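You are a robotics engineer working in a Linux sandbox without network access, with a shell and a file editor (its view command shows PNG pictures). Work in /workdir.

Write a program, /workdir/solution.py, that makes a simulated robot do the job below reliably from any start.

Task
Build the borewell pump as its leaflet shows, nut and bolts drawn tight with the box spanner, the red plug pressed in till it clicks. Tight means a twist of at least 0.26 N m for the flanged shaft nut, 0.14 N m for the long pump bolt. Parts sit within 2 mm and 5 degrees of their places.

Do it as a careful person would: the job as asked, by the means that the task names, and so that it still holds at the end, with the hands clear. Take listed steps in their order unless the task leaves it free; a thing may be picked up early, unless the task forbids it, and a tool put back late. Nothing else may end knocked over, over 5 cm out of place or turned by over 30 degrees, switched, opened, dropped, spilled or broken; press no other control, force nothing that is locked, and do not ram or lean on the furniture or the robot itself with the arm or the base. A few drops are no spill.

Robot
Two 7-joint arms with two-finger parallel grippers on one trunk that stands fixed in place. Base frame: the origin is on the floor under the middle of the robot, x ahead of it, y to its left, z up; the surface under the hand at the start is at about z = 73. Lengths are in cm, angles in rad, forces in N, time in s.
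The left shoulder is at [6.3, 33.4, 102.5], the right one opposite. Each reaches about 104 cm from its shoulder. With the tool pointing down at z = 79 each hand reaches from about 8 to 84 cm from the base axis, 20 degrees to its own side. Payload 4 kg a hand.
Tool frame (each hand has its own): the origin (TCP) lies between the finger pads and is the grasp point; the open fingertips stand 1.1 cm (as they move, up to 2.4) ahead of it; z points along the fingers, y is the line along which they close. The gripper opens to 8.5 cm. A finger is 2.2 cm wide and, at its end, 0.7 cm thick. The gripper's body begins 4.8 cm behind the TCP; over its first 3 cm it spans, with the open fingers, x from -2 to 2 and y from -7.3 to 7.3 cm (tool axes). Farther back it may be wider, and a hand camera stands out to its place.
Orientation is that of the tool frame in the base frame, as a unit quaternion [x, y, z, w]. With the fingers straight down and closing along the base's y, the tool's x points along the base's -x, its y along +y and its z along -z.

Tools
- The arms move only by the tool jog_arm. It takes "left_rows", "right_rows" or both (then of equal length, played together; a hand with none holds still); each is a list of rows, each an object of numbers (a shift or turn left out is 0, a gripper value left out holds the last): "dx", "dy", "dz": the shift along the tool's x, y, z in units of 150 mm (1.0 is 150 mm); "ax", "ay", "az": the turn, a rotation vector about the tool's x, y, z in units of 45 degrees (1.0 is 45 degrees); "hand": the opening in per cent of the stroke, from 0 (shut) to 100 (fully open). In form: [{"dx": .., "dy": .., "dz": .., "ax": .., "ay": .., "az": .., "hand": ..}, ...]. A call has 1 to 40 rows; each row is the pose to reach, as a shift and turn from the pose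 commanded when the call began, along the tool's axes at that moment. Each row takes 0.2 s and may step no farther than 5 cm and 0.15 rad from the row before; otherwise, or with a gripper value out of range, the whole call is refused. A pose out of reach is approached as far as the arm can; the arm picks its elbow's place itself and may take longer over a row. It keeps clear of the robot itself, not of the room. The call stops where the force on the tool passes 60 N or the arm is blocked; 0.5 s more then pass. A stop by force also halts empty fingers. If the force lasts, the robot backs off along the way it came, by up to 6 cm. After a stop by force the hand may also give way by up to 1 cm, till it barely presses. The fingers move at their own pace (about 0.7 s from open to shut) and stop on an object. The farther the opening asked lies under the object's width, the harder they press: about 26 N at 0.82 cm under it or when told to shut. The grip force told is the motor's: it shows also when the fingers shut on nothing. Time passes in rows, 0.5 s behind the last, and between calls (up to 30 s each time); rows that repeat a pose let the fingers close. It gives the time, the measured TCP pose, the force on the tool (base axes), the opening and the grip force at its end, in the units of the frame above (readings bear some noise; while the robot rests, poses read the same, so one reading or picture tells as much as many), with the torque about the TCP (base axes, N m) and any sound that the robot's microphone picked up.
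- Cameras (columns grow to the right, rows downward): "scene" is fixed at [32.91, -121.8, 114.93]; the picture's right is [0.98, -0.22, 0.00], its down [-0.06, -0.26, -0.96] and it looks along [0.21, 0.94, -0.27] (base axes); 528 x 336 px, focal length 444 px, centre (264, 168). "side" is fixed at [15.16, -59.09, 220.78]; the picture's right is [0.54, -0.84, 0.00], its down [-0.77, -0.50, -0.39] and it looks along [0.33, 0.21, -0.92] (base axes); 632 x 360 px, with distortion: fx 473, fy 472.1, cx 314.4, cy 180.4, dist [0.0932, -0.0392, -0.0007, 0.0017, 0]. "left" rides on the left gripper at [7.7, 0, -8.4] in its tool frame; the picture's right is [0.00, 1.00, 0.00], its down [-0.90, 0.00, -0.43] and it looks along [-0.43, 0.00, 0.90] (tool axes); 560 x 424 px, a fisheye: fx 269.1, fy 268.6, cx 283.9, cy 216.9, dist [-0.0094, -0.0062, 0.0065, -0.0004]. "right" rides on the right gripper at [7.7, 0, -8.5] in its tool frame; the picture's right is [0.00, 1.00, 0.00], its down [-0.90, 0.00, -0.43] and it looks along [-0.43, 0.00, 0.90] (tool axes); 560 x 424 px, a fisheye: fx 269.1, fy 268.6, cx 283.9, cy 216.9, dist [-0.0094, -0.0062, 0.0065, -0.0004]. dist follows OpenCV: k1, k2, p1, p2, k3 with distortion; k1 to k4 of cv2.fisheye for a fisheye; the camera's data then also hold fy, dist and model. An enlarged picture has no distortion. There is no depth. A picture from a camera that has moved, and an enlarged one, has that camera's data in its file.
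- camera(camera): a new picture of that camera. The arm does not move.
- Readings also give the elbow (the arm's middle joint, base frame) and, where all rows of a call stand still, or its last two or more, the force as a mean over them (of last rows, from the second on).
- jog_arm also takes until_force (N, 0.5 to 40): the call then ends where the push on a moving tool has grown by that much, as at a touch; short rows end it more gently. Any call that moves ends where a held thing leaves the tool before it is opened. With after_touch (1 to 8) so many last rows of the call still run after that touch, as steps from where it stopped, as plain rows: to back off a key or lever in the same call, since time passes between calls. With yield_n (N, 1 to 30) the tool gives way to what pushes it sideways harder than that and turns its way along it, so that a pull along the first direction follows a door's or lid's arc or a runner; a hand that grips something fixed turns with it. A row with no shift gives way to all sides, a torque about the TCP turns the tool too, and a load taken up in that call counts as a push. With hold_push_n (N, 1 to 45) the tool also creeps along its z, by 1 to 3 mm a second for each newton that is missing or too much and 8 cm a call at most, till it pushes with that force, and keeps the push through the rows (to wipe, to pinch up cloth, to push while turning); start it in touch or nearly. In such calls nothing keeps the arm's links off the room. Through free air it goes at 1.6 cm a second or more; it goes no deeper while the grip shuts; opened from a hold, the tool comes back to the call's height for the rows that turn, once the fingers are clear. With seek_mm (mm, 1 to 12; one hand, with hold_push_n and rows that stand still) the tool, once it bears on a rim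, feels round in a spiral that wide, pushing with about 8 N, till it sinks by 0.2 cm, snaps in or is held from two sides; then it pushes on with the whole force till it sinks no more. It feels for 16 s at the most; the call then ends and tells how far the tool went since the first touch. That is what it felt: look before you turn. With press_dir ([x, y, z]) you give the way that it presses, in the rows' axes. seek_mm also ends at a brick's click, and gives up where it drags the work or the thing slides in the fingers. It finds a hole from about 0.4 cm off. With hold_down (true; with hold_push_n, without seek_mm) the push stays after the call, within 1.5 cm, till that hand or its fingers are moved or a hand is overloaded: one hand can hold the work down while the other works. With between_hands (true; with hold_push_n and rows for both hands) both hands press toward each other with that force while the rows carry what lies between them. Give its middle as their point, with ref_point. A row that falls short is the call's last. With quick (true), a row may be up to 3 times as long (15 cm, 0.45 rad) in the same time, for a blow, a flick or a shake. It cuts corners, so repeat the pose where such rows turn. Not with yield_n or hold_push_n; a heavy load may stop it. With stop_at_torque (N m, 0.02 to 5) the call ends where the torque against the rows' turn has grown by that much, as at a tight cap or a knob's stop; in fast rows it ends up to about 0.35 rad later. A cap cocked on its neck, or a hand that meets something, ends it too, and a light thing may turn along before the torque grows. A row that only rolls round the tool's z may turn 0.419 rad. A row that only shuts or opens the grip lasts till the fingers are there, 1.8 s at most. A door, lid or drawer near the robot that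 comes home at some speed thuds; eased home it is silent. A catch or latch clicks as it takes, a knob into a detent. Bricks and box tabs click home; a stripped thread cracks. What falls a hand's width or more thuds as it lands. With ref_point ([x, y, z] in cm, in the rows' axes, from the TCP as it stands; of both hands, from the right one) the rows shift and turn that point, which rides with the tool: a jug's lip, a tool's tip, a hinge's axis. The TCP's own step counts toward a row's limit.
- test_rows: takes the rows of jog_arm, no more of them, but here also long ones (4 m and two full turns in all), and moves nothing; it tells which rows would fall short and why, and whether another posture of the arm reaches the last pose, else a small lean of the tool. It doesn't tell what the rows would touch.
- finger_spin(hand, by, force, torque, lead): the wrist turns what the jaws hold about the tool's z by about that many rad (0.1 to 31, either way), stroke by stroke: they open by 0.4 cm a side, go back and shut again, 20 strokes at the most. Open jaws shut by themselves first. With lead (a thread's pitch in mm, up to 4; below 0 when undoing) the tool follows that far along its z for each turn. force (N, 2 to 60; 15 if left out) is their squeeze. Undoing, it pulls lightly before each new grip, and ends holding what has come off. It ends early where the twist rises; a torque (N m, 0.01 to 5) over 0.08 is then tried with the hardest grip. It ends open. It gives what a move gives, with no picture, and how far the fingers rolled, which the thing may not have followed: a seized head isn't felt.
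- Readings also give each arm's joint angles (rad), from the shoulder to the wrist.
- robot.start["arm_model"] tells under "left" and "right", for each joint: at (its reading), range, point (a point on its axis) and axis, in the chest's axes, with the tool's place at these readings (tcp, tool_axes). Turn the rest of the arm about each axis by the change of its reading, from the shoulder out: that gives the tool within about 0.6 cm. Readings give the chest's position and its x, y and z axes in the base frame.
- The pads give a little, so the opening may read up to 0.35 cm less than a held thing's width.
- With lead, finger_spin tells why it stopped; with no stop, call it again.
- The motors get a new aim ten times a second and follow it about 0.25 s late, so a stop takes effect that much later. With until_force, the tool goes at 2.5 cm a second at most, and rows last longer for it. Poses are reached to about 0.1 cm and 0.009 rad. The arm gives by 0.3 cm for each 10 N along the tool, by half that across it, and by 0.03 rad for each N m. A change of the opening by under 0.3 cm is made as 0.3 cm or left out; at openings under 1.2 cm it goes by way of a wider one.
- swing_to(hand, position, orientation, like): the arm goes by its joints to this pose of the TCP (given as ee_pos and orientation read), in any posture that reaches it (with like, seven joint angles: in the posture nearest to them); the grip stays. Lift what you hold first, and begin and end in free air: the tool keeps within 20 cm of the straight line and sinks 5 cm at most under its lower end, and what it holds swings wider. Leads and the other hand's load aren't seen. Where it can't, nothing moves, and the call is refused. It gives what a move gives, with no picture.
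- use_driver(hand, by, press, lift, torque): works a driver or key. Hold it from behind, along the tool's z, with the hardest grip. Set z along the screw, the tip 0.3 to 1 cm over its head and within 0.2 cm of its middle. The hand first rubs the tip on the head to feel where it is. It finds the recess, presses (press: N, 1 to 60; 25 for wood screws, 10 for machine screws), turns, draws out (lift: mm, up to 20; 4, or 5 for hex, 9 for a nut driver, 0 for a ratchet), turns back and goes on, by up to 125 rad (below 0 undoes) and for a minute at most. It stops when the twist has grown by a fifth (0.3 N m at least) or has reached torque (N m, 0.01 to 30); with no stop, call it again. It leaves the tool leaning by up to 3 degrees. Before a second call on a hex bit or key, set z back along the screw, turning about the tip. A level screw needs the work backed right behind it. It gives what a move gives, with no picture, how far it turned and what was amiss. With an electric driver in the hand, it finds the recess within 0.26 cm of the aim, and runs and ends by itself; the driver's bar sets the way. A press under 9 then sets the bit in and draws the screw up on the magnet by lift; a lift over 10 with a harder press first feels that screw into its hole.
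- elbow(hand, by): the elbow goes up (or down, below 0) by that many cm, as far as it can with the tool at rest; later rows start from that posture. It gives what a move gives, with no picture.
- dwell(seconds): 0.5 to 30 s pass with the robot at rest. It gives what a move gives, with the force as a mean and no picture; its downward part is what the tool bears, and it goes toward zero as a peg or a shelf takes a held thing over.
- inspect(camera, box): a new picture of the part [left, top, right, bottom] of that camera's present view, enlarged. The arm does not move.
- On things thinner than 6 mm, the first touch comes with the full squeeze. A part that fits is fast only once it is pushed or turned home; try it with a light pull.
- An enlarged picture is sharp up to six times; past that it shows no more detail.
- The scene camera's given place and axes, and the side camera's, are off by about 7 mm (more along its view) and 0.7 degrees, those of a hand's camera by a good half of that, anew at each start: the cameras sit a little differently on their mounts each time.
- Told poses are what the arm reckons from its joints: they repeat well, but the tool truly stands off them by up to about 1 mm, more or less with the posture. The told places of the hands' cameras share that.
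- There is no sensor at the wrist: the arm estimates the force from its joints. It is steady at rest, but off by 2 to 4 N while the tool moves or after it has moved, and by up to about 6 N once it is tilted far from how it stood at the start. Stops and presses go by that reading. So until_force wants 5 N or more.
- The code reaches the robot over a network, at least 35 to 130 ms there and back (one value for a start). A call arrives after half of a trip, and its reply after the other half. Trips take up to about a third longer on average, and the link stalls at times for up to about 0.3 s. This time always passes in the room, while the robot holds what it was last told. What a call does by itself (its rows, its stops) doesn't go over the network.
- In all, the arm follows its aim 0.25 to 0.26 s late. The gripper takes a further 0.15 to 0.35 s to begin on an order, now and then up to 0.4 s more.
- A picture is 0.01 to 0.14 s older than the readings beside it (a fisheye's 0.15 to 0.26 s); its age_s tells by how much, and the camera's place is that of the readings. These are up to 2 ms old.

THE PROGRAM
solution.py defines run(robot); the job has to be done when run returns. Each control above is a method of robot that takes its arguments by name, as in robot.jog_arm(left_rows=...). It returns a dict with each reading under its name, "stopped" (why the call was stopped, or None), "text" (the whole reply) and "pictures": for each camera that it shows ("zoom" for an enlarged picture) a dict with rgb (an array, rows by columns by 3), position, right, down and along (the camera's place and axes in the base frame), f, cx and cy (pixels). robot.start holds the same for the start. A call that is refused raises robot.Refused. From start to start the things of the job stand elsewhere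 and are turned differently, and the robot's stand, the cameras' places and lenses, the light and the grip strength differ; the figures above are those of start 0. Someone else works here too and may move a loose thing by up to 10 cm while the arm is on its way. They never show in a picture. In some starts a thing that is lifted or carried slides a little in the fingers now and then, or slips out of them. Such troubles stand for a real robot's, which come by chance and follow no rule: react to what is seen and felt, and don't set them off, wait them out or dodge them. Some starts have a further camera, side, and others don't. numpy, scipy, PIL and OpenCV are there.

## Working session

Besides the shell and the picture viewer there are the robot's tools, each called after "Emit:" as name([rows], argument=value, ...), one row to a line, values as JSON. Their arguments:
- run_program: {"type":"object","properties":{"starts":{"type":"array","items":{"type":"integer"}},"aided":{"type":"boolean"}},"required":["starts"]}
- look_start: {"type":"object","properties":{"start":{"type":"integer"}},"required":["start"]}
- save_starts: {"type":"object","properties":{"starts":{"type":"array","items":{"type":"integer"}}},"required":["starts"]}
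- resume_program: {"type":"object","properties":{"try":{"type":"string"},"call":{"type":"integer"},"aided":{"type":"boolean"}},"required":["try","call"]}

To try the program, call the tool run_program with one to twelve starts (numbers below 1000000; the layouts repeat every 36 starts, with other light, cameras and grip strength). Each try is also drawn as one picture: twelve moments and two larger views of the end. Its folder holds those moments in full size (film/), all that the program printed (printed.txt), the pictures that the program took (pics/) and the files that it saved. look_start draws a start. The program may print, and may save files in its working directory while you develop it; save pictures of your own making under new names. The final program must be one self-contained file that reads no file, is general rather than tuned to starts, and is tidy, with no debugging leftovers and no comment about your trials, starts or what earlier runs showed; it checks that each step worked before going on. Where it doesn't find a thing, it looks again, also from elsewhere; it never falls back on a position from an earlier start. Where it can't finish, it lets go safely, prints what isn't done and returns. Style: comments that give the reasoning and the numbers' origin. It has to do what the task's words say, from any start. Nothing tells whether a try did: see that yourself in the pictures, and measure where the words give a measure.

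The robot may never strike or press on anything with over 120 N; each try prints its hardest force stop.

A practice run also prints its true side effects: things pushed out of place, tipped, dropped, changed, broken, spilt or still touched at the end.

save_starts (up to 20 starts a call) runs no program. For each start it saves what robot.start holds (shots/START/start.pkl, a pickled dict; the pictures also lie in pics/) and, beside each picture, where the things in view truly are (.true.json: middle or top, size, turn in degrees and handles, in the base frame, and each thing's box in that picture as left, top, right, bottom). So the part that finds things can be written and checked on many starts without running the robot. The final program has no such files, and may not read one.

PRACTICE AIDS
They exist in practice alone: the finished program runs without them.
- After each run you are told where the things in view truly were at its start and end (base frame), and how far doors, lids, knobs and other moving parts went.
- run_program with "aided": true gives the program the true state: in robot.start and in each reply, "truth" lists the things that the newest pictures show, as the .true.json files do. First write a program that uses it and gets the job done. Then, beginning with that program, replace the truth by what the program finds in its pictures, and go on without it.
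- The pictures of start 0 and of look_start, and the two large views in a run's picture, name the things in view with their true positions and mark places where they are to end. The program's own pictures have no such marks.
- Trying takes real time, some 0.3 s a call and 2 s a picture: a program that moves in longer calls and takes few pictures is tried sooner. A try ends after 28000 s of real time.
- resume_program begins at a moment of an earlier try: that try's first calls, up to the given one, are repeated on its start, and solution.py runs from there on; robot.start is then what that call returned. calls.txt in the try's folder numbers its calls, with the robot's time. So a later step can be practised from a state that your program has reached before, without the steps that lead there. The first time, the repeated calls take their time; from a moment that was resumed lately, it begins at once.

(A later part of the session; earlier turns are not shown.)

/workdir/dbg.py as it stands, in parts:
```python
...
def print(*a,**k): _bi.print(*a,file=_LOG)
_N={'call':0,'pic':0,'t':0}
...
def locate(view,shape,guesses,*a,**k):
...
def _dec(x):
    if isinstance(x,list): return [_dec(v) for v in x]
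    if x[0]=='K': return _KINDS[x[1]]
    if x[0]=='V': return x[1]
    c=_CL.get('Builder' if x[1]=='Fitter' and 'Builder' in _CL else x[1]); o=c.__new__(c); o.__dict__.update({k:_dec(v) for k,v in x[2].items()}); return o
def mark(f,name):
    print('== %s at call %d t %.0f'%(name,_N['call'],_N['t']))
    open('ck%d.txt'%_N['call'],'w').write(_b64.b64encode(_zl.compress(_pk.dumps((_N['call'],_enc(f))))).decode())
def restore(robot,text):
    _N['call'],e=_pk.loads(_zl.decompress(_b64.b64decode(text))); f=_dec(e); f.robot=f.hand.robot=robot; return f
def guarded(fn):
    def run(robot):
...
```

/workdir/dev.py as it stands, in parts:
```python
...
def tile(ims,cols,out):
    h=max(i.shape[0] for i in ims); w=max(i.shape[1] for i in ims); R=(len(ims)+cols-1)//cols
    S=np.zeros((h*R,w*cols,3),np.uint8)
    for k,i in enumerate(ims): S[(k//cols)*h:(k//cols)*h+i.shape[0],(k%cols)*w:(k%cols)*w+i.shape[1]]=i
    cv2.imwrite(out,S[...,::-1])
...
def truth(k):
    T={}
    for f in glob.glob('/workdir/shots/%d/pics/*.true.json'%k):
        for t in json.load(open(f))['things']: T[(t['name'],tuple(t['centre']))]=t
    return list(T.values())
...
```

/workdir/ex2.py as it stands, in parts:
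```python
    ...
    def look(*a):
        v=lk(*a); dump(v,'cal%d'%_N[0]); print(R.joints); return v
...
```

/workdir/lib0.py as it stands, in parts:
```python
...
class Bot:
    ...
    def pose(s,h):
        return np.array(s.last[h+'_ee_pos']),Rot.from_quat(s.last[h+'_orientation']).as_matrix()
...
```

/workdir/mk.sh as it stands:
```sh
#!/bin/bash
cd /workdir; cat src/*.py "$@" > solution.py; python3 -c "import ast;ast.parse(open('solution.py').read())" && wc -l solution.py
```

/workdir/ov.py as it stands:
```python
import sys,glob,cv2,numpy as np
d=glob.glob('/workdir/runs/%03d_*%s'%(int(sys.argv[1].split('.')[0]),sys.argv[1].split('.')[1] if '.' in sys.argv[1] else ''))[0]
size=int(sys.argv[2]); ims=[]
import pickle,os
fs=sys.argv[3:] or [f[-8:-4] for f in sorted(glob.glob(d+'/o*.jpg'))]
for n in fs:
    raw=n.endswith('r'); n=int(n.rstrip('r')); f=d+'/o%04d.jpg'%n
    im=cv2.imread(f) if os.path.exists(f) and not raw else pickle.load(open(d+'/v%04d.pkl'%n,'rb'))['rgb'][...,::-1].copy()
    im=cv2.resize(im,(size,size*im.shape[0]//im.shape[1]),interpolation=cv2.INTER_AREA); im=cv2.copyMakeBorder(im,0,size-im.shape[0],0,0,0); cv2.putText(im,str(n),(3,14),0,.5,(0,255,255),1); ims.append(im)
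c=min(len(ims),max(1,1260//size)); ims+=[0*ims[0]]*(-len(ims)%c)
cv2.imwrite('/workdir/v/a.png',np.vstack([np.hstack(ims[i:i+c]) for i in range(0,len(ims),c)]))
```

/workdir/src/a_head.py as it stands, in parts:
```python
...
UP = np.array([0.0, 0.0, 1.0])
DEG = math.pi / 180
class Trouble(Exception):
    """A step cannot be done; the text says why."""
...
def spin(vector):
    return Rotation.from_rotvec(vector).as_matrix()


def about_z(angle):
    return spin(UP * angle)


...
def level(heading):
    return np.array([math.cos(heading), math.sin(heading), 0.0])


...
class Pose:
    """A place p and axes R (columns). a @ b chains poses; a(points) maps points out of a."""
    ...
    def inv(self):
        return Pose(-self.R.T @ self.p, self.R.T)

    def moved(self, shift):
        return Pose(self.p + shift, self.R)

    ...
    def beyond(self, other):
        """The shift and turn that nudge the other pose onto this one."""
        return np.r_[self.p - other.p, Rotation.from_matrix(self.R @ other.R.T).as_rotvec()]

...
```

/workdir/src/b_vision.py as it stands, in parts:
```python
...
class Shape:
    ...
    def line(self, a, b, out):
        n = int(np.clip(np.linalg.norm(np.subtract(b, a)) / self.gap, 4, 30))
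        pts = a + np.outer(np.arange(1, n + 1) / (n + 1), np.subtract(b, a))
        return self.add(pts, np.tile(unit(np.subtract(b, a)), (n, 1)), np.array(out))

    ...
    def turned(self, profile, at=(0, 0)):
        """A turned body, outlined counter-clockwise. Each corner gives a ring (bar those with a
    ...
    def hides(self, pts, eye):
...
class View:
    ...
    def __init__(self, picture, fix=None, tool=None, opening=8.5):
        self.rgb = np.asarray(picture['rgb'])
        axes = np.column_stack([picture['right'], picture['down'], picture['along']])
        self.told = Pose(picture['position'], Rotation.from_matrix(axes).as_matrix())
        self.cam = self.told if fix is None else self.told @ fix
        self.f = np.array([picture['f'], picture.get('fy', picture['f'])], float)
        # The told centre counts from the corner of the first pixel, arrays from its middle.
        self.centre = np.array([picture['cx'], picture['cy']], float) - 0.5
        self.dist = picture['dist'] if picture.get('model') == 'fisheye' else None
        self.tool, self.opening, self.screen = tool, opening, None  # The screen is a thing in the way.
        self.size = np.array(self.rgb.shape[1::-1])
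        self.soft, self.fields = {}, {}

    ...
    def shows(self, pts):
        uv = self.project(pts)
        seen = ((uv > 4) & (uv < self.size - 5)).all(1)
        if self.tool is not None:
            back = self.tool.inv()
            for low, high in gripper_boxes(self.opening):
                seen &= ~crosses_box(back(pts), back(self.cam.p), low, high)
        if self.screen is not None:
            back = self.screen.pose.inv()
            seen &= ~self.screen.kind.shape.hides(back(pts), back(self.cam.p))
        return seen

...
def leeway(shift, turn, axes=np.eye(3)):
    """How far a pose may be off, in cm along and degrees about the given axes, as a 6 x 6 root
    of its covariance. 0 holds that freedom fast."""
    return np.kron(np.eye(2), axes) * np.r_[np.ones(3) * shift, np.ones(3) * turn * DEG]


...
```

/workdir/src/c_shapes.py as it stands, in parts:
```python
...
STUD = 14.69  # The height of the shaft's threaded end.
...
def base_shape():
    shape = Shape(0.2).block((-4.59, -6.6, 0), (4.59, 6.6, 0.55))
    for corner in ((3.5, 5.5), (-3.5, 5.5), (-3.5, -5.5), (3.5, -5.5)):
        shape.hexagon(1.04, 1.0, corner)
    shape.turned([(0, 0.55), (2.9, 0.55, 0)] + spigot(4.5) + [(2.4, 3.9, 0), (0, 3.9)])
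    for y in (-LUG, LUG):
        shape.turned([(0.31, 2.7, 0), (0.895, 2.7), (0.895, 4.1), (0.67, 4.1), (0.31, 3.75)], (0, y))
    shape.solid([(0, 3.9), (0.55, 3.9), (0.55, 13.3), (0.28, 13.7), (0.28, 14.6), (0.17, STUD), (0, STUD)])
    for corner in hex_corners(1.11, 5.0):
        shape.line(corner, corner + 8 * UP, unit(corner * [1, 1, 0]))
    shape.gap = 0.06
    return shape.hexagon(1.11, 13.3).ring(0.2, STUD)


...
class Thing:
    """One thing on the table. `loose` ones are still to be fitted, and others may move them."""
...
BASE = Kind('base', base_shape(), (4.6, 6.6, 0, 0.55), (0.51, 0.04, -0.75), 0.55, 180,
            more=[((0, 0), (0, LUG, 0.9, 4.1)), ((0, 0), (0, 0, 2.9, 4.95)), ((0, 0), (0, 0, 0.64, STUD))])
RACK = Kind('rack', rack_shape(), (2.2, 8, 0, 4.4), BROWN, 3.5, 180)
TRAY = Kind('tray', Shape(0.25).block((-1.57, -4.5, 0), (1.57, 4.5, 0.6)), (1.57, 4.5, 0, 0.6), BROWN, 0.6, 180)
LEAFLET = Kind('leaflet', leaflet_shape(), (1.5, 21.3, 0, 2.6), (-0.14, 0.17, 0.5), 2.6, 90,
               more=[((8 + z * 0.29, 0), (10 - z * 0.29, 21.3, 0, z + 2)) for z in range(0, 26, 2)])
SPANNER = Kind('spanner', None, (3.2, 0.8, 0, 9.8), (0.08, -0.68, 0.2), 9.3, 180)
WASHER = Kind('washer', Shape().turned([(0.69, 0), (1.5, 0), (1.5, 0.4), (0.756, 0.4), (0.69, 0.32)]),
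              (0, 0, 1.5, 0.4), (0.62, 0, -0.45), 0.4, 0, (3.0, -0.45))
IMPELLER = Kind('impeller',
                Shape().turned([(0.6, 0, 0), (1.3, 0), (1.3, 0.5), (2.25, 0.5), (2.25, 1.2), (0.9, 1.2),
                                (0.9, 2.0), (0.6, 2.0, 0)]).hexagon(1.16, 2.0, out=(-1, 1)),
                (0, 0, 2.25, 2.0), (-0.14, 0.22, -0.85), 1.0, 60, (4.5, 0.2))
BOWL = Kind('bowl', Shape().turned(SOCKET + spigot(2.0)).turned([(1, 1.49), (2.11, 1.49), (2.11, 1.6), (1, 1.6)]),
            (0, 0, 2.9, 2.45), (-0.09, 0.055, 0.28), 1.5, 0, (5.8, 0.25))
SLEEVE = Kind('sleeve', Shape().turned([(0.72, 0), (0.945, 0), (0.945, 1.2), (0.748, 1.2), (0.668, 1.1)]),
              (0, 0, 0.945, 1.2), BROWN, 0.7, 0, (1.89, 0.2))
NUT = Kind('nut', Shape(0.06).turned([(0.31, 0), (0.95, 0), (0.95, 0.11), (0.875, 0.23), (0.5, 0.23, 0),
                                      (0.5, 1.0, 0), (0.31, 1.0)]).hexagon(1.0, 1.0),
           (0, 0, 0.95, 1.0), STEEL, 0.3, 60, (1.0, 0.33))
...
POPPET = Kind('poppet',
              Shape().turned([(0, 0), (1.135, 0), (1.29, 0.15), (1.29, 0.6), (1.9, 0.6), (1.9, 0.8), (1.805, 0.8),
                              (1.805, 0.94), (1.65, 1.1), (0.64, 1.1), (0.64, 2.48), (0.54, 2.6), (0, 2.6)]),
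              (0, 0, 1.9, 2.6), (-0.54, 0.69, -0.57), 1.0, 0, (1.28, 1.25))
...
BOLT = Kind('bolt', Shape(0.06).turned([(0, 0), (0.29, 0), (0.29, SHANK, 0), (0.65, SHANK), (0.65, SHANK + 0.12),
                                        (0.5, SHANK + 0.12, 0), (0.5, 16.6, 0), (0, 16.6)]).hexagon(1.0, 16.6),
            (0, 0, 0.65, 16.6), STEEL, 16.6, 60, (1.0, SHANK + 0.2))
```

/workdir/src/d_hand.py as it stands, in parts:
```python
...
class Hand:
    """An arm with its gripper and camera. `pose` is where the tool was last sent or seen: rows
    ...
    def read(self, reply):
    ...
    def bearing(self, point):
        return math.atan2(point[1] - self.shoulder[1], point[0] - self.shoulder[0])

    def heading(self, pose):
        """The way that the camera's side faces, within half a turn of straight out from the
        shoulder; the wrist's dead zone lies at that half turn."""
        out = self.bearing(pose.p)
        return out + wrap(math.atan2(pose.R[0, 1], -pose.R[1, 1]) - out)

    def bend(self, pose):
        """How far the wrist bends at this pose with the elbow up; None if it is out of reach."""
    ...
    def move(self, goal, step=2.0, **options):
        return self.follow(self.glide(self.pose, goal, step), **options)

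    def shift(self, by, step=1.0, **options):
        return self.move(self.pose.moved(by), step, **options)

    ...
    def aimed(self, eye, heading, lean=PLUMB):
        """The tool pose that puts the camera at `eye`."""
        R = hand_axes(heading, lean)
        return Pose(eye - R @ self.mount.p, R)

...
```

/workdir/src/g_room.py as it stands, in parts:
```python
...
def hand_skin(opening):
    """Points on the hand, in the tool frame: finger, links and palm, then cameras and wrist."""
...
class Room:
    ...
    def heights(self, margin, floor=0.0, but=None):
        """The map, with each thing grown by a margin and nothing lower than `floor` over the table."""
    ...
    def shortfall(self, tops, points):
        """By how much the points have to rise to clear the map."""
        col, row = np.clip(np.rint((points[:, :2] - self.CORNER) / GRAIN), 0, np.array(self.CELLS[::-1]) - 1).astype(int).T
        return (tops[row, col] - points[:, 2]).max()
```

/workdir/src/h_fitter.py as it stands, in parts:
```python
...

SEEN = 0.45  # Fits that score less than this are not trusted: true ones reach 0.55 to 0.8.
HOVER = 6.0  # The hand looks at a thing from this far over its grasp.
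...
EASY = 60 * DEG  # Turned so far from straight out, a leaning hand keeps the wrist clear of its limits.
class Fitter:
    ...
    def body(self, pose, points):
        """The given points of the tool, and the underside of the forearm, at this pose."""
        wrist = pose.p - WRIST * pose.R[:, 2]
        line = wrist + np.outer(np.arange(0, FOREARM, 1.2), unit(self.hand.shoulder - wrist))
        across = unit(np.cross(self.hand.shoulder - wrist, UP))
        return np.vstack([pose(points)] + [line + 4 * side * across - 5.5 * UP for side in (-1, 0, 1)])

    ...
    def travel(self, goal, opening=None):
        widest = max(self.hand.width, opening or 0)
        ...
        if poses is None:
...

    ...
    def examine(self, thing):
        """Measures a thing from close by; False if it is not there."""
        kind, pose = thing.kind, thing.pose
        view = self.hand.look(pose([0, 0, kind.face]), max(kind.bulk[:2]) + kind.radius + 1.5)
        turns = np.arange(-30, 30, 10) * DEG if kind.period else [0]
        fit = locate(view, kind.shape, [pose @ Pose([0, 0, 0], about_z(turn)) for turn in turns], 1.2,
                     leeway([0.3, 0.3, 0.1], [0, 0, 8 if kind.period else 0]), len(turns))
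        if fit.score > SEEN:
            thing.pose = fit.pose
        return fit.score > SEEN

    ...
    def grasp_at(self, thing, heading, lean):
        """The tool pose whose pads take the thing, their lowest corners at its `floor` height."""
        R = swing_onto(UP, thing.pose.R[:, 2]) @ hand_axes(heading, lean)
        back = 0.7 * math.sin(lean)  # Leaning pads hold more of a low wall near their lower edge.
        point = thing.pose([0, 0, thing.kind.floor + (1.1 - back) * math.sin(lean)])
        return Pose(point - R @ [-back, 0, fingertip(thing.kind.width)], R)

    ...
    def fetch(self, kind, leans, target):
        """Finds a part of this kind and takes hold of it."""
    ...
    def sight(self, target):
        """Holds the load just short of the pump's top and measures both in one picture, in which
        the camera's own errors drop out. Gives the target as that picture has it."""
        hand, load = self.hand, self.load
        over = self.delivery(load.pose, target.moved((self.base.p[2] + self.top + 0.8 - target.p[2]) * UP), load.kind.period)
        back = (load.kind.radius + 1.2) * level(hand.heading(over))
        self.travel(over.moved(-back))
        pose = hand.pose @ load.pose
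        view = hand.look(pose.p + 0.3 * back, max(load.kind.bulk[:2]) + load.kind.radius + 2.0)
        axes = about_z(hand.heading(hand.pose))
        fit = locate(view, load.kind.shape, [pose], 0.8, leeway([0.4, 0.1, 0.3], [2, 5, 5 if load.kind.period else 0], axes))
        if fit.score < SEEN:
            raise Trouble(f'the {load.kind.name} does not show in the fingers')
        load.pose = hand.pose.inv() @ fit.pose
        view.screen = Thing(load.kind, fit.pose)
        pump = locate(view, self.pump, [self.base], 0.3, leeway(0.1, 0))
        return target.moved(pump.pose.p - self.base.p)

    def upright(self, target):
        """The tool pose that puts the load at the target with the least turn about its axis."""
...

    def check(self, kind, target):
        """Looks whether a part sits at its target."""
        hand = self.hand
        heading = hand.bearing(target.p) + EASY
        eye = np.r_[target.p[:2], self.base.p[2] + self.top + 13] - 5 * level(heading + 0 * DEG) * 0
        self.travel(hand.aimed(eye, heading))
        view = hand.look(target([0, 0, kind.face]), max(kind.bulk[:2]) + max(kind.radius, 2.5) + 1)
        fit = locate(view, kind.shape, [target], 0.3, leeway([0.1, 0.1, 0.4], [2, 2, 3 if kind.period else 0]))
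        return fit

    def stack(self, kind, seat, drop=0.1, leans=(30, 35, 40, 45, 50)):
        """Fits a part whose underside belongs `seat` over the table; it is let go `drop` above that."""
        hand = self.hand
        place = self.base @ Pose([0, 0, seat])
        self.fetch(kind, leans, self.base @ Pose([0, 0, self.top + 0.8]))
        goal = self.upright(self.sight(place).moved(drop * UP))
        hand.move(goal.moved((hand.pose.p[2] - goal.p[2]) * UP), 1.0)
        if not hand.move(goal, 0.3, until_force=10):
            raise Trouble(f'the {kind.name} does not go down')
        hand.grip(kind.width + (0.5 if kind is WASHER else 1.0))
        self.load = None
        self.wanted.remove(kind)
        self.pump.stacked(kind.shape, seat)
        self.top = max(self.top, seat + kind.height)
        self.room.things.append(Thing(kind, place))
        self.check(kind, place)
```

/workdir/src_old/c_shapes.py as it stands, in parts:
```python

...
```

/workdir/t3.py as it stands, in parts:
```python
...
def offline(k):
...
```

```bash
cd /workdir && python3 - <<'E'
from dev import *
im=np.full((1100,1000,3),255,np.uint8); S=10
def px(x,y): return (int((x-10)*S),int((30-y)*S))
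for k in range(26):
    T=truth(k); st=pickle.load(open(f'shots/{k}/start.pkl','rb'))
    w=[t for t in T if 'washer' in t['name']]; n=[t for t in T if 'nut' in t['name']]; bo=[t for t in T if 'bolt' in t['name']]
    w=np.array(w[0]['centre']) if w else None
    off=w[:2]-[63.7,-3.8] if w is not None else np.zeros(2)
    hard=[(t['name'].split()[-1][:4],*t['centre'][:2]) for t in T if t['centre'][0]-off[0]>73 and t['centre'][1]-off[1]>-14 and 'bolt' not in t['name'] or t['centre'][0]>77 and 'bolt' not in t['name']]
    odd=[(t['name'].split()[-1],t['tilt'],*(np.array(t['centre'][:2])-off).round(1)) for t in T if t['tilt']>2.5]
    print(k,len(T),off.round(1),hard,odd,'side' if 'side' in st['pictures'] else '',[tuple((np.array(t['centre'][:2])-off).round(1)) for t in bo] if k>20 else '')
    for t in T:
        c={'impeller':(0,0,0),'bowl':(200,180,100),'sleeve':(255,100,0),'poppet':(0,0,255),'head':(200,200,0),'body':(128,128,128)}.get(t['name'].split()[-1],(255,0,0))
        cv2.circle(im,px(*(np.array(t['centre'][:2])-off)),int(t['size'][1]*S/2),c,1)
cv2.rectangle(im,px(69.85,-9.5),px(74.25,6.5),(150,80,0),2); cv2.rectangle(im,px(52.9,-31.6),px(62.1,-18.4),(255,0,0),2); cv2.line(im,px(78.3,-48),px(78.3,-5.7),(0,150,0),2)
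tile([cv2.resize(im,None,fx=.6,fy=.6,interpolation=cv2.INTER_AREA)],1,'v/a.png')
E
```

```text
0 16 [0. 0.] [('slee', 79.2, 6.7)] [] side 
1 16 [0. 0.] [('impe', 76.7, 13.9), ('head', 80.3, -55.9)] [] side 
2 16 [0. 0.] [('slee', 89.0, 3.1)] [] side 
3 16 [ 0. -5.] [] [] side 
4 16 [ 5. -5.] [('bowl', 83.8, -61.2)] [] side 
5 16 [0. 0.] [] [('nut', 22, 63.9, -9.8)] side 
6 16 [0. 0.] [] [] side 
7 16 [0. 0.] [] [] side 
8 16 [0. 0.] [('popp', 84.2, -0.4)] [] side 
9 16 [0. 0.] [('impe', 81.2, -0.1), ('popp', 77.5, 10.9)] [] side 
10 16 [0. 0.] [] [] side 
11 16 [0. 0.] [('slee', 77.4, 1.2)] [] side 
12 16 [0. 0.] [] [] side 
13 16 [0. 0.] [] [] side 
14 16 [  5. -10.] [] [] side 
15 16 [0. 0.] [('slee', 75.0, 14.8)] [] side 
16 16 [0. 0.] [('impe', 79.1, 10.3)] [] side 
17 16 [0. 0.] [] [] side 
18 16 [0. 0.] [('head', 77.3, -61.9)] [] side 
19 16 [0. 0.] [] [] side 
20 16 [ 5. -5.] [('impe', 77.1, -27.4)] [] side 
21 16 [0. 0.] [('impe', 80.7, 7.8)] [] side [(71.8, 4.5), (72.2, 0.4)]
22 16 [0. 0.] [('impe', 82.4, 2.1)] [] side [(71.8, 4.5), (72.2, 0.4)]
23 16 [0. 0.] [('impe', 87.3, 8.0), ('slee', 81.7, -1.0)] [] side [(71.8, 4.5), (72.2, 0.4)]
24 16 [0. 0.] [] [] side [(71.8, 4.5), (72.2, 0.4)]
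25 16 [ 5. -5.] [] [] side [(71.8, 4.5), (72.2, 0.4)]
```

View /workdir/v/a.png

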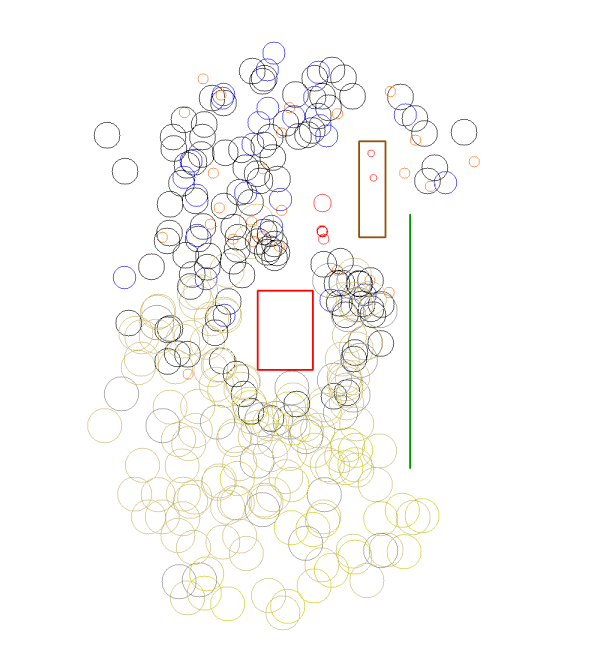

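```bash
cd /workdir && cat > t4.py <<'E'
from t3 import *
f=offline(0); r=f.robot; b=Pose([57.5,-25,73]); rack=b@Pose([14.52,23.53,0])
def scene(ly=-27,lx=79.3):
    f.room.things=[Thing(BASE,b),Thing(RACK,rack),Thing(TRAY,b@Pose([6.2,19,0])),Thing(LEAFLET,Pose([lx,ly,73])),Thing(SPANNER,rack@Pose([0,-4.7,0]))]+[Thing(BOLT,rack@Pose([0,y,.4])) for y in (1.7,6.2)]
scene(); M=(0.15,0.5,1.0,1.5,2.0); maps=[f.room.heights(m,-.6) for m in M]
H={'R':f.hand,'L':Hand(r,'left')}
if __name__=='__main__':
  for kind,x,y in ((SLEEVE,79.2,6.7),(IMPELLER,76.7,13.9),(SLEEVE,89,3.1),(POPPET,84.2,-.4),(IMPELLER,81.2,-.1),(POPPET,77.5,10.9),(SLEEVE,77.4,1.2),(SLEEVE,75,14.8),(IMPELLER,79.1,10.3),(IMPELLER,80.7,7.8),(IMPELLER,82.4,2.1),(IMPELLER,87.3,8),(SLEEVE,81.7,-1),(IMPELLER,79,-1),(SLEEVE,77,-3),(SLEEVE,91,-2)):
    th=Thing(kind,Pose([x,y,73])); pts=np.vstack([hand_skin(kind.width+1.6),hand_skin(kind.width)]); out=''
    for n,h in H.items():
        f.hand=h; best={}
        for lean in range(10,71,5):
            for hd in range(-110,111,5):
                g=f.grasp_at(th,hd*DEG,lean*DEG)
                if h.bend(g) is None or h.bend(g.moved(3*UP)) is None: continue
                P=f.body(g,pts); ok=0
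                for m,t in zip(M,maps):
                    if f.room.shortfall(t,P)>0: break
                    ok=m
                if ok: best.setdefault(ok,[]).append((lean,hd))
        out+=' | '+n+' '+' '.join('%.1f:%d%s'%(m,len(best[m]),best[m][0]) for m in sorted(best)[::-1][:2])
    print(kind.name[:4],x,y,out)
E
python3 t4.py
```

```text
slee 79.2 6.7  | R  | L 1.5:5(55, -85) 1.0:4(50, -85)
impe 76.7 13.9  | R 1.5:2(45, -15) 1.0:8(25, 20) | L 2.0:161(10, -90) 1.5:30(10, -85)
slee 89 3.1  | R  | L 2.0:40(30, -35) 1.5:8(30, -15)
popp 84.2 -0.4  | R  | L 1.5:3(35, -65) 1.0:10(35, -55)
impe 81.2 -0.1  | R  | L 
popp 77.5 10.9  | R 0.5:9(50, -20) 0.1:6(45, -20) | L 2.0:92(20, -90) 1.5:26(10, -65)
slee 77.4 1.2  | R  | L 
slee 75 14.8  | R 2.0:13(35, -10) 1.5:9(30, 0) | L 2.0:224(10, -80) 1.5:29(10, -70)
impe 79.1 10.3  | R  | L 2.0:37(20, -80) 1.5:23(10, -5)
impe 80.7 7.8  | R  | L 2.0:5(50, -85) 1.5:5(45, -80)
impe 82.4 2.1  | R  | L 0.5:11(20, -45) 0.1:12(20, -40)
impe 87.3 8  | R 0.5:1(45, 50) 0.1:3(40, 45) | L 2.0:73(25, -40) 1.5:14(25, 0)
slee 81.7 -1  | R  | L 0.1:2(30, -70)
impe 79 -1  | R  | L 
slee 77 -3  | R  | L 
slee 91 -2  | R  | L 1.5:5(60, -60) 1.0:14(45, -50)
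```

```bash
cd /workdir && python3 - <<'E'
s=open('src/c_shapes.py').read()
s=s.replace("[(2.4, 3.9, 0), (0, 3.9)]","[(2.4, 4.2, 0), (0, 4.2)]")
s=s.replace("(1.5, 0.4), (0.756, 0.4), (0.69, 0.32)]","(1.5, 0.4), (0.756, 0.4, 0), (0.69, 0.32)]")
s=s.replace("(4.5, 0.2))","(4.5, 0.12))").replace("(1.89, 0.2))","(1.89, 0.12))").replace("(3.0, -0.45))","(3.0, -0.6))")
open('src/c_shapes.py','w').write(s)
s=open('src/h_fitter.py').read()
s=s.replace("back = 0.7 * math.sin(lean)  #","back = min(1.3 * math.sin(lean), 0.65)  #")
a=s.index("        axes = about_z(hand.heading(hand.pose))"); b=s.index("        load.pose = hand.pose.inv() @ fit.pose")
s=s[:a]+'''        axes = about_z(hand.heading(hand.pose))
        spread = leeway([0.4, 0.1, 0.3], [2, 5, 5 if load.kind.period else 0], axes)
        # It may have slid down between the pads, or swung about the line that joins them.
        guesses = [pose.turned(spin(axes[:, 1] * swing * DEG), hand.pose.p + 2 * hand.pose.R[:, 2]).moved(-slid * UP)
                   for swing in (-7, 0, 7) for slid in (1.05, 0.7, 0, 0.35, -0.35)]
        fit = locate(view, load.kind.shape, guesses, 0.6, spread, 3)
        if fit.score < SEEN:
            raise Trouble(f'the {load.kind.name} does not show in the fingers')
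'''+s[b:]
s=s.replace("SEEN = 0.45","SEEN = 0.4")
s=s.replace('''        fit = locate(view, kind.shape, [target], 0.3,''','''        view.screen = Thing(BASE, self.base)
        fit = locate(view, kind.shape, [target], 0.3,''')
open('src/h_fitter.py','w').write(s)
E
cat > rs.sh <<'E'
#!/bin/bash
# rs.sh RUN CALL extra.py : builds a solution that resumes from that checkpoint
cd /workdir; d=$(ls -d runs/$(printf %03d ${1%%.*})_*$( [[ $1 == *.* ]] && echo start${1##*.}) | head -1)
echo "_CK='$(cat $d/ck$2.txt)'" > /tmp/ck.py; ./mk.sh dbg.py /tmp/ck.py $3; echo $d
E
chmod +x rs.sh
cat > ex3.py <<'E'
@guarded
def run(robot):
    f=restore(robot,_CK); f.pump=base_shape()
    f.stack(WASHER,4.2,1.4); mark(f,'washer')
    for i in range(4):
        f.stack(IMPELLER,4.6+2*i,0.35); mark(f,'imp')
        f.stack(BOWL,4.5+2*i); mark(f,'bowl')
    f.stack(SLEEVE,12.6,0.3); mark(f,'sleeve')
E
./rs.sh 12 51 ex3.py
```

```text
1174 solution.py
runs/012_start7
```

Emit:
resume_program(try="012_start7", call=51)

```text
start 7: the program ran to its end; ended at 433 s after 150 calls; force stops 0; side effects: none; picture: runs/014_start7/film.png
truly, at the start (base frame, cm): fibre thrust washer middle [63.7, -3.8, 74.7], turned -90.0 degrees; black stage impeller middle [64.7, 12.1, 74.0], turned 105.0 degrees; cream diffuser bowl middle [60.8, -40.7, 74.2], turned -102.0 degrees; black stage impeller middle [66.9, -17.1, 74.0], turned 158.0 degrees; cream diffuser bowl middle [70.9, -27.1, 74.2], turned 176.0 degrees; black stage impeller middle [51.8, -38.5, 74.0], turned 42.0 degrees; cream diffuser bowl middle [69.4, -40.6, 74.2], turned -176.0 degrees; black stage impeller middle [41.2, -29.0, 74.0], turned -38.0 degrees; cream diffuser bowl middle [51.0, -62.2,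 74.2], turned 0.0 degrees; bronze shaft sleeve middle [46.5, -4.6, 73.6], turned 11.0 degrees; grey valve body middle [73.4, -61.7, 74.9], turned -15.0 degrees; blue valve poppet middle [41.8, 3.2, 74.3], turned 63.0 degrees; brass discharge head middle [49.5, -49.7, 75.1], turned -76.0 degrees; flanged shaft nut middle [63.6, -8.4, 74.7], turned -95.0 degrees; long pump bolt middle [71.8, 4.5, 81.7], turned -90.0 degrees; long pump bolt middle [72.2, 0.4, 81.7], turned -90.0 degrees
truly, at the end (base frame, cm): fibre thrust washer middle [57.5, -25.0, 77.4], turned -80.0 degrees; black stage impeller middle [57.5, -25.0, 84.6], turned 148.0 degrees; cream diffuser bowl middle [57.5, -25.0, 80.8], turned -86.0 degrees; black stage impeller middle [57.5, -25.0, 82.6], turned 148.0 degrees; cream diffuser bowl middle [57.5, -24.9, 84.8], turned -179.0 degrees; black stage impeller middle [57.5, -25.0, 80.6], turned 30.0 degrees; cream diffuser bowl middle [57.5, -24.9, 82.8], turned -161.0 degrees; black stage impeller middle [57.5, -25.0, 78.6], turned -29.0 degrees; cream diffuser bowl middle [57.5, -25.0, 78.8], turned 39.0 degrees; bronze shaft sleeve middle [57.5, -25.0, 86.2], turned -12.0 degrees; grey valve body middle [73.4, -61.7, 74.9], turned -15.0 degrees; blue valve poppet middle [41.8, 3.2, 74.3], turned 63.0 degrees; brass discharge head middle [49.5, -49.7, 75.1], turned -76.0 degrees; flanged shaft nut middle [63.6, -8.4, 74.7], turned -95.0 degrees; long pump bolt middle [71.8, 4.5, 81.7], turned -90.0 degrees; long pump bolt middle [72.2, 0.4, 81.7], turned -90.0 degrees
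```

```bash
cd /workdir && cat > lg.sh <<'E'
#!/bin/bash
d=$(ls -d /workdir/runs/$(printf %03d ${1%%.*})_*$( [[ $1 == *.* ]] && echo start${1##*.}) | head -1); shift
sed -E 's/ sd .*//; s/ +/ /g; s/\[ /[/g; s/ \]/]/g; s/ -?0\. / 0 /g; s/ -?0\. / 0 /g; s/ -?0\.\]/ 0]/' $d/log.txt | cut -c1-${W:-330} | grep -E "${1:-.}" | tail -${2:-60}
E
chmod +x lg.sh; ./lg.sh 14
```

```text
 #54 examine WASHER 0.47 d [0.02 0.02 -0.13 0 0 0]
 #60 sight WASHER 0.63 d [0.05 -0.06 -0.19 -8.11 4.23 0.05]
 #60 sight pump 0.65 d [0.02 0 0.03 0 0 0]
 #66 check WASHER 0.74 d [-0.02 0.01 -0.21 -0.01 0.03 0]
== washer at call 66 t 141
 #69 examine IMPELLER 0.75 d [0.09 -0.02 -0.08 0 0 -9.76]
 #75 sight IMPELLER 0.77 d [0.04 0.04 -0.06 0.72 0.36 1.09]
 #75 sight pump 0.62 d [0. -0.02 0.03 0 0 0]
 #81 check IMPELLER 0.64 d [0.01 0.01 -0.08 -0.26 -0.38 0]
== imp at call 81 t 174
 #84 examine BOWL 0.66 d [0.12 0.04 -0.09 0 0 0]
 #90 sight BOWL 0.63 d [0.13 0.05 -0.14 2.53 -1.01 -0.01]
 #90 sight pump 0.60 d [-0. 0 0.01 0 0 0]
 #96 check BOWL 0.58 d [-0.02 0.04 0.03 -0.12 -0.22 0]
== bowl at call 96 t 211
 #99 examine IMPELLER 0.73 d [-0.01 0.1 -0.07 0 0 11.19]
 #105 sight IMPELLER 0.76 d [0.1 0 0 0.32 -0.19 0.83]
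 #105 sight pump 0.55 d [-0.01 0.01 -0.02 0 0 0]
 #111 check IMPELLER 0.42 d [-0.01 -0.06 -0.03 -1.21 -0.5 0]
== imp at call 111 t 243
 #114 examine BOWL 0.65 d [0.14 0.07 -0.08 0 0 0]
 #120 sight BOWL 0.61 d [0.03 0.02 0.11 -0.03 -0.03 0]
 #120 sight pump 0.45 d [0. 0 -0.02 0 0 0]
 #126 check BOWL 0.58 d [0.02 -0.01 0.02 -0.03 -0.13 0]
== bowl at call 126 t 275
 #129 examine IMPELLER 0.73 d [0.08 0.05 -0.06 0 0 8.19]
 #135 sight IMPELLER 0.73 d [0.04 -0.01 0.05 0.74 0.55 0.09]
 #135 sight pump 0.63 d [0.02 -0.02 0.05 0 0 0]
 #141 check IMPELLER 0.58 d [0.05 -0.03 0.58 -0.8 -1.01 -0.01]
== imp at call 141 t 307
 #144 examine BOWL 0.66 d [0.12 0.17 -0.1 0 0 0]
 #150 sight BOWL 0.61 d [-0.02 0 0.03 -0.32 -0.26 0]
 #150 sight pump 0.53 d [0.02 -0.02 0.03 0 0 0]
 #156 check BOWL 0.60 d [0.07 -0.02 0.01 -0.17 -0.11 0]
== bowl at call 156 t 338
 #159 examine IMPELLER 0.74 d [0.02 0.07 -0.06 0 0 -43.59]
 #165 sight IMPELLER 0.75 d [-0.1 0.13 0.05 0.46 0.06 -0.53]
 #165 sight pump 0.52 d [0.06 -0.02 0.05 0 0 0]
 #171 check IMPELLER 0.55 d [-0.02 -0.05 -0.06 -0.19 0.33 -0.08]
== imp at call 171 t 373
 #174 examine BOWL 0.65 d [0.22 -0.15 -0.06 0 0 0]
 #180 sight BOWL 0.62 d [0.05 -0.07 0 -0.12 -0.09 0]
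 #180 sight pump 0.39 d [-0.01 -0.04 0 0 0 0]
 #186 check BOWL 0.62 d [-0. 0.08 0.03 0.16 -0.02 0]
== bowl at call 186 t 404
 #189 examine SLEEVE 0.71 d [-0. -0.03 -0.03 0 0 0]
 #195 sight SLEEVE 0.80 d [-0.17 -0.11 -0.12 -6.07 3.03 0.06]
 #195 sight pump 0.42 d [-0.02 0.09 -0.02 0 0 0]
 #201 check SLEEVE 0.78 d [0.01 -0.01 -0.23 0.39 1. 0]
== sleeve at call 201 t 433
```

```bash
cd /workdir && python3 ov.py 14 420 60 141 195 180 111 201
```

```text
(no output)
```

View /workdir/v/a.png

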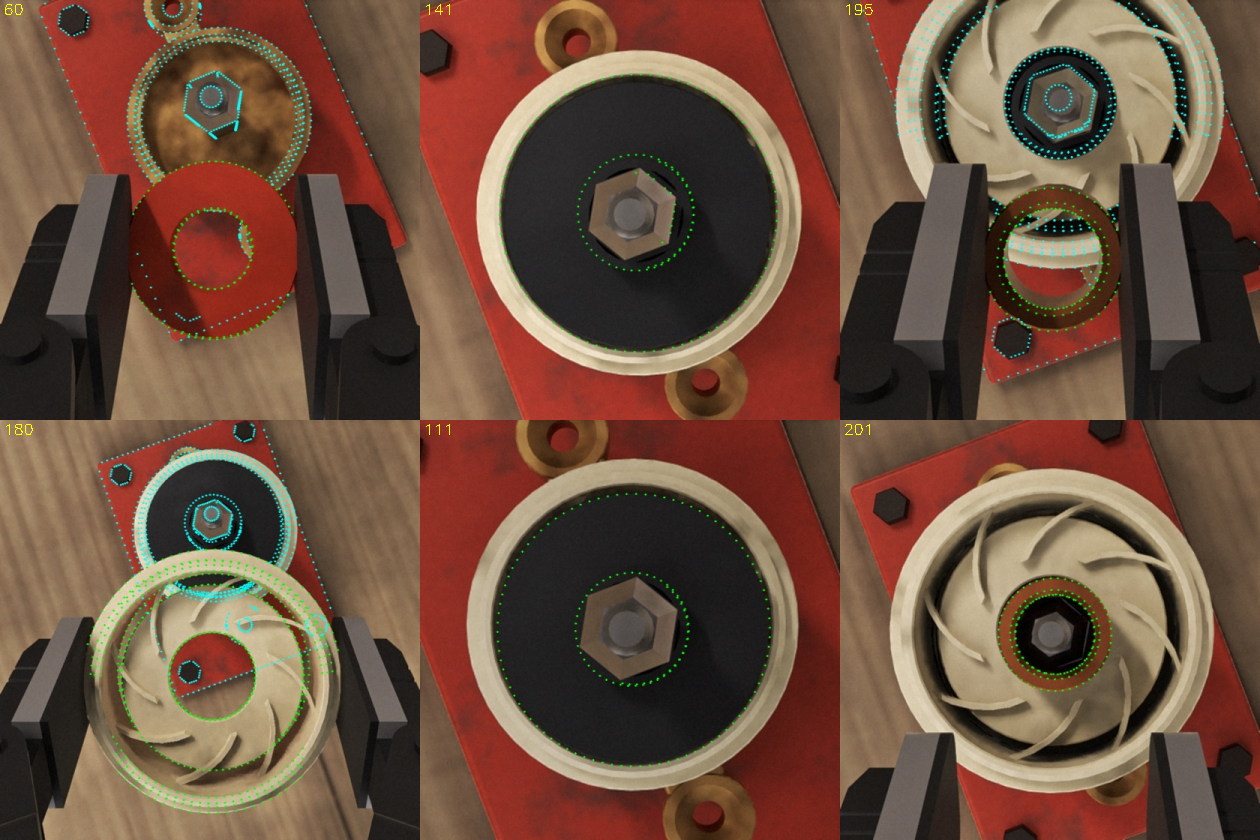

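```bash
cd /workdir && python3 - <<'E'
s=open('src/h_fitter.py').read()
a=s.index("        # It may have slid down between"); b=s.index("        if fit.score < SEEN:\n            raise Trouble(f'the {load.kind.name} does not show")
s=s[:a]+'''        # It may have slid down between the pads.
        fit = locate(view, load.kind.shape, [pose.moved(-slid * UP) for slid in (1.05, 0.7, 0, 0.35, -0.35)], 0.6, spread)
'''+s[b:]
a=s.index("    def check(self"); b=s.index("    def stack(self")
s=s[:a]+'''    def check(self, kind, target):
        """Measures a part on the pump from a slant, where its height shows as a shift."""
        hand = self.hand
        heading = hand.bearing(target.p) + EASY
        middle = target([0, 0, kind.face])
        self.travel(hand.aimed(middle + 17 * UP - 10 * level(heading), heading, 30 * DEG))
        view = hand.look(middle, max(kind.bulk[:2]) + max(kind.radius, 2.5) + 1.5)
        view.screen = kind.shape, target
        pump = locate(view, self.pump, [self.base], 0.3, leeway(0.1, 0)).pose
        target = target.moved(pump.p - self.base.p)
        view.screen = self.pump, pump
        fit = locate(view, kind.shape, [target.moved(high * UP) for high in (0.8, 0, 0.4)], 0.1,
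                     leeway([0.05, 0.05, 0.2], [1.5, 1.5, 3 if kind.period else 0]), 3)
        return fit

'''+s[b:]
s=s.replace("view.screen = Thing(load.kind, fit.pose)","view.screen = load.kind.shape, fit.pose")
s=s.replace("[0, 0, 8 if kind.period else 0]), len(turns))","[0, 0, 8 if kind.period else 0]), len(turns))")
open('src/h_fitter.py','w').write(s)
s=open('src/b_vision.py').read()
s=s.replace('''            back = self.screen.pose.inv()
            seen &= ~self.screen.kind.shape.hides(back(pts), back(self.cam.p))''','''            shape, pose = self.screen
            seen &= ~shape.hides(pose.inv()(pts), pose.inv()(self.cam.p))''').replace("# The screen is a thing in the way.","# A screen is a shape and pose in the way.")
open('src/b_vision.py','w').write(s)
E
cat > ex3.py <<'E'
@guarded
def run(robot):
    f=restore(robot,_CK); h=f.hand
    f.fetch(NUT,(0,),f.base@Pose([0,0,f.top+.8])); print('w',h.width)
    goal=f.upright(f.sight(f.base@Pose([0,0,STUD-0.3]))); print('held',f.load.pose.p,f.load.pose.tilt/DEG)
    h.move(goal.moved((h.pose.p[2]-goal.p[2])*UP),1.0); print('F',h.force,h.torque)
    print(h.move(goal,0.1,until_force=6),(h.measured@f.load.pose).p-f.base.p,h.force)
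    h.look(f.base([0,0,STUD]),2.5); mark(f,'nut on stud')
    for i in range(2):
        h.read(robot.finger_spin(hand='right',by=12.6,lead=1.0)); h.pose=h.measured; print((h.measured@f.load.pose).p-f.base.p,h.joints)
        h.look(f.base([0,0,STUD]),2.5)
    mark(f,'spun')
E
./rs.sh 14 201 ex3.py
```

```text
1180 solution.py
runs/014_start7
```

Emit:
resume_program(try="014_start7", call=201)

```text
start 7: the program ran to its end; ended at 439 s after 1 calls; force stops 0; side effects: none; picture: runs/015_start7/film.png
truly, at the start (base frame, cm): fibre thrust washer middle [63.7, -3.8, 74.7], turned -90.0 degrees; black stage impeller middle [64.7, 12.1, 74.0], turned 105.0 degrees; cream diffuser bowl middle [60.8, -40.7, 74.2], turned -102.0 degrees; black stage impeller middle [66.9, -17.1, 74.0], turned 158.0 degrees; cream diffuser bowl middle [70.9, -27.1, 74.2], turned 176.0 degrees; black stage impeller middle [51.8, -38.5, 74.0], turned 42.0 degrees; cream diffuser bowl middle [69.4, -40.6, 74.2], turned -176.0 degrees; black stage impeller middle [41.2, -29.0, 74.0], turned -38.0 degrees; cream diffuser bowl middle [51.0, -62.2, 74.2], turned 0.0 degrees; bronze shaft sleeve middle [46.5, -4.6, 73.6], turned 11.0 degrees; grey valve body middle [73.4, -61.7, 74.9], turned -15.0 degrees; blue valve poppet middle [41.8, 3.2, 74.3], turned 63.0 degrees; brass discharge head middle [49.5, -49.7, 75.1], turned -76.0 degrees; flanged shaft nut middle [63.6, -8.4, 74.7], turned -95.0 degrees; long pump bolt middle [71.8, 4.5, 81.7], turned -90.0 degrees; long pump bolt middle [72.2, 0.4, 81.7], turned -90.0 degrees
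truly, at the end (base frame, cm): fibre thrust washer middle [57.5, -25.0, 77.4], turned -80.0 degrees; black stage impeller middle [57.5, -25.0, 84.6], turned 147.0 degrees; cream diffuser bowl middle [57.6, -25.0, 80.8], turned -87.0 degrees; black stage impeller middle [57.5, -25.0, 82.6], turned 149.0 degrees; cream diffuser bowl middle [57.6, -24.9, 84.8], turned -179.0 degrees; black stage impeller middle [57.5, -25.0, 80.6], turned 30.0 degrees; cream diffuser bowl middle [57.5, -25.0, 82.8], turned -162.0 degrees; black stage impeller middle [57.5, -25.0, 78.6], turned -29.0 degrees; cream diffuser bowl middle [57.6, -25.0, 78.8], turned 41.0 degrees; bronze shaft sleeve middle [46.5, -4.6, 73.6], turned 11.0 degrees; grey valve body middle [73.4, -61.7, 74.9], turned -15.0 degrees; blue valve poppet middle [41.8, 3.2, 74.3], turned 63.0 degrees; brass discharge head middle [49.5, -49.7, 75.1], turned -76.0 degrees; flanged shaft nut middle [63.6, -8.4, 74.7], turned -95.0 degrees; long pump bolt middle [71.8, 4.5, 81.7], turned -90.0 degrees; long pump bolt middle [72.2, 0.4, 81.7], turned -90.0 degrees
EXC Trouble('the arm was held up on its way (None)')
```

```bash
cd /workdir && ls runs | tail -4; wc -l runs/014_start7/calls.txt runs/015_start7/calls.txt; sed -n '1,2p;50,55p' runs/014_start7/calls.txt; tail -3 runs/014_start7/calls.txt; tail -3 runs/015_start7/calls.txt; cat runs/015_start7/printed.txt; ./lg.sh 15 . 5
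```

```text
011_start9
012_start7
014_start7
015_start7
 201 runs/014_start7/calls.txt
 202 runs/015_start7/calls.txt
 403 total
1 8.6 s jog_arm
2 11.1 s jog_arm
50 106.0 s dwell
51 106.2 s inspect
52 111.1 s jog_arm
53 112.2 s dwell
54 112.3 s inspect
55 114.2 s jog_arm
199 431.8 s jog_arm
200 432.9 s dwell
201 433.0 s inspect
200 435.1 s dwell
201 435.2 s inspect
202 439.3 s jog_arm
EXC Trouble('the arm was held up on its way (None)')
 self.travel(grasp.moved(HOVER * UP), opening)
 ~~~~~~~~~~~^^^^^^^^^^^^^^^^^^^^^^^^^^^^^^^^^^
 File "solution.py", line 886, in travel
 raise Trouble(f'the arm was held up on its way ({self.hand.reply["stopped"]})')
<run_path>.Trouble: the arm was held up on its way (None)
```

View /workdir/runs/015_start7/film.png

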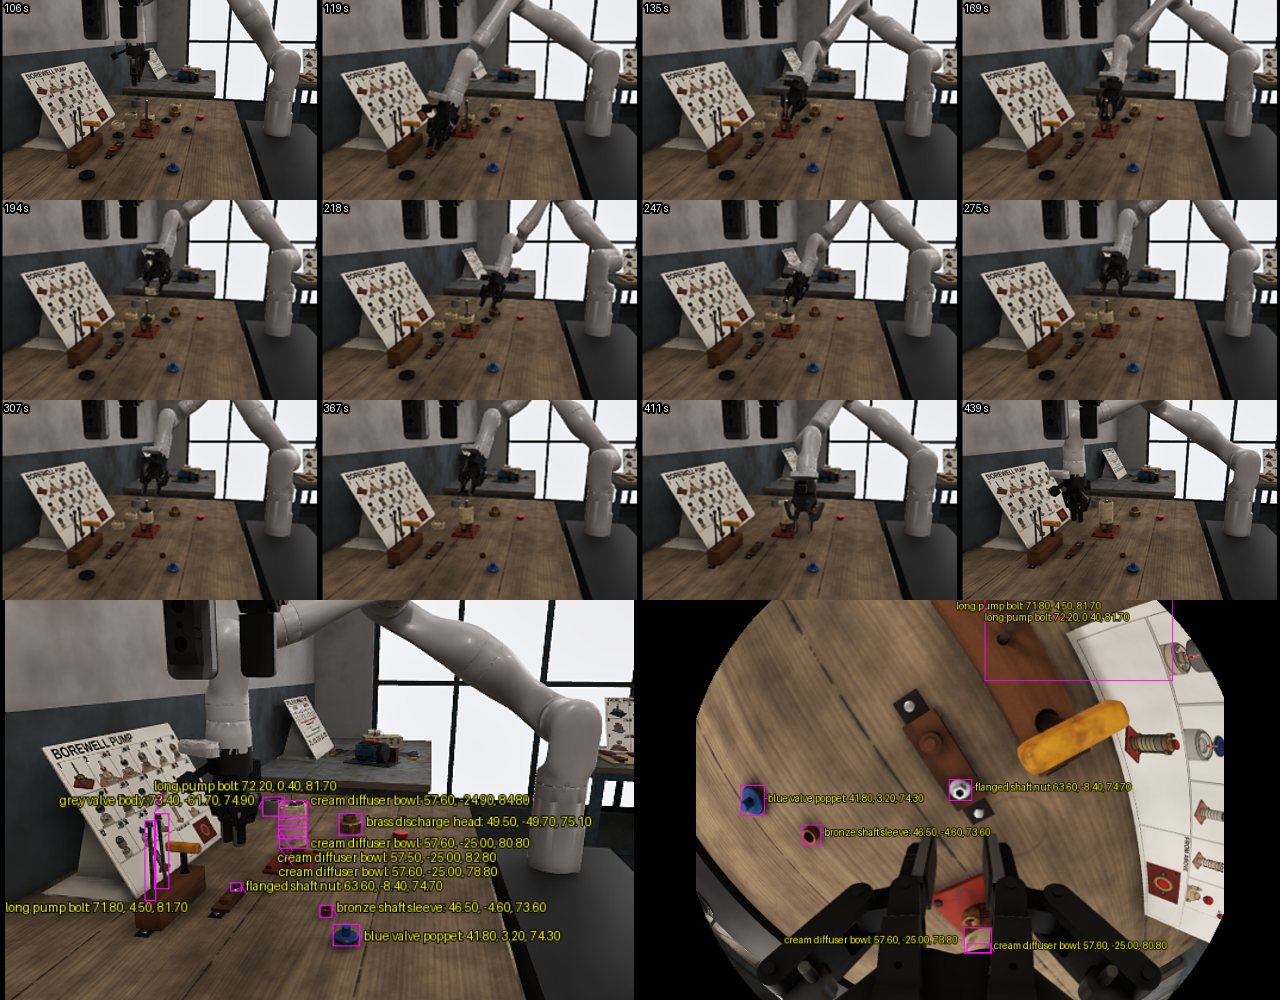

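```bash
cd /workdir && ls -l --time-style=full-iso runs/014_start7/v0054.pkl runs/014_start7/v0201.pkl | cut -c30-80; diff <(cut -d' ' -f1,2 runs/014_start7/calls.txt) <(cut -d' ' -f1,2 runs/015_start7/calls.txt) | head -0; paste runs/014_start7/calls.txt runs/015_start7/calls.txt | awk '{d=$6-$2; if (d-p>0.25||p-d>0.25) print $1,$4,d; p=d}' | head; python3 - <<'E'
s=open('dbg.py').read()
s=s.replace("f.robot=f.hand.robot=robot; return f","f.robot=f.hand.robot=robot\n    old=f.hand.pose; f.hand.read(robot.dwell(seconds=0.5)); f.hand.pose=f.hand.measured; print('resumed, off by',f.hand.pose.beyond(old)); return f")
s=s.replace("def restore(robot,text):\n    _N['call'],e=","def restore(robot,text,call=None):\n    _N['call'],e=").replace("f=_dec(e);","_N['call']=call or _N['call']; f=_dec(e);")
open('dbg.py','w').write(s)
s=open('ex3.py').read()
s=s.replace("f=restore(robot,_CK); h=f.hand","f=restore(robot,_CK,201); h=f.hand; f.stack(SLEEVE,12.6,0.3)")
open('ex3.py','w').write(s)
E
./rs.sh 14 186 ex3.py
```

```text
37 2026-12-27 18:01:49.276320997 +0000 runs/014_sta
37 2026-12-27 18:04:21.161780095 +0000 runs/014_sta
130 jog_arm 0.8
131 jog_arm 1.5
147 jog_arm 2.2
167 jog_arm 1.8
177 jog_arm 2.1
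202 jog_arm -439.3
1181 solution.py
runs/014_start7
```

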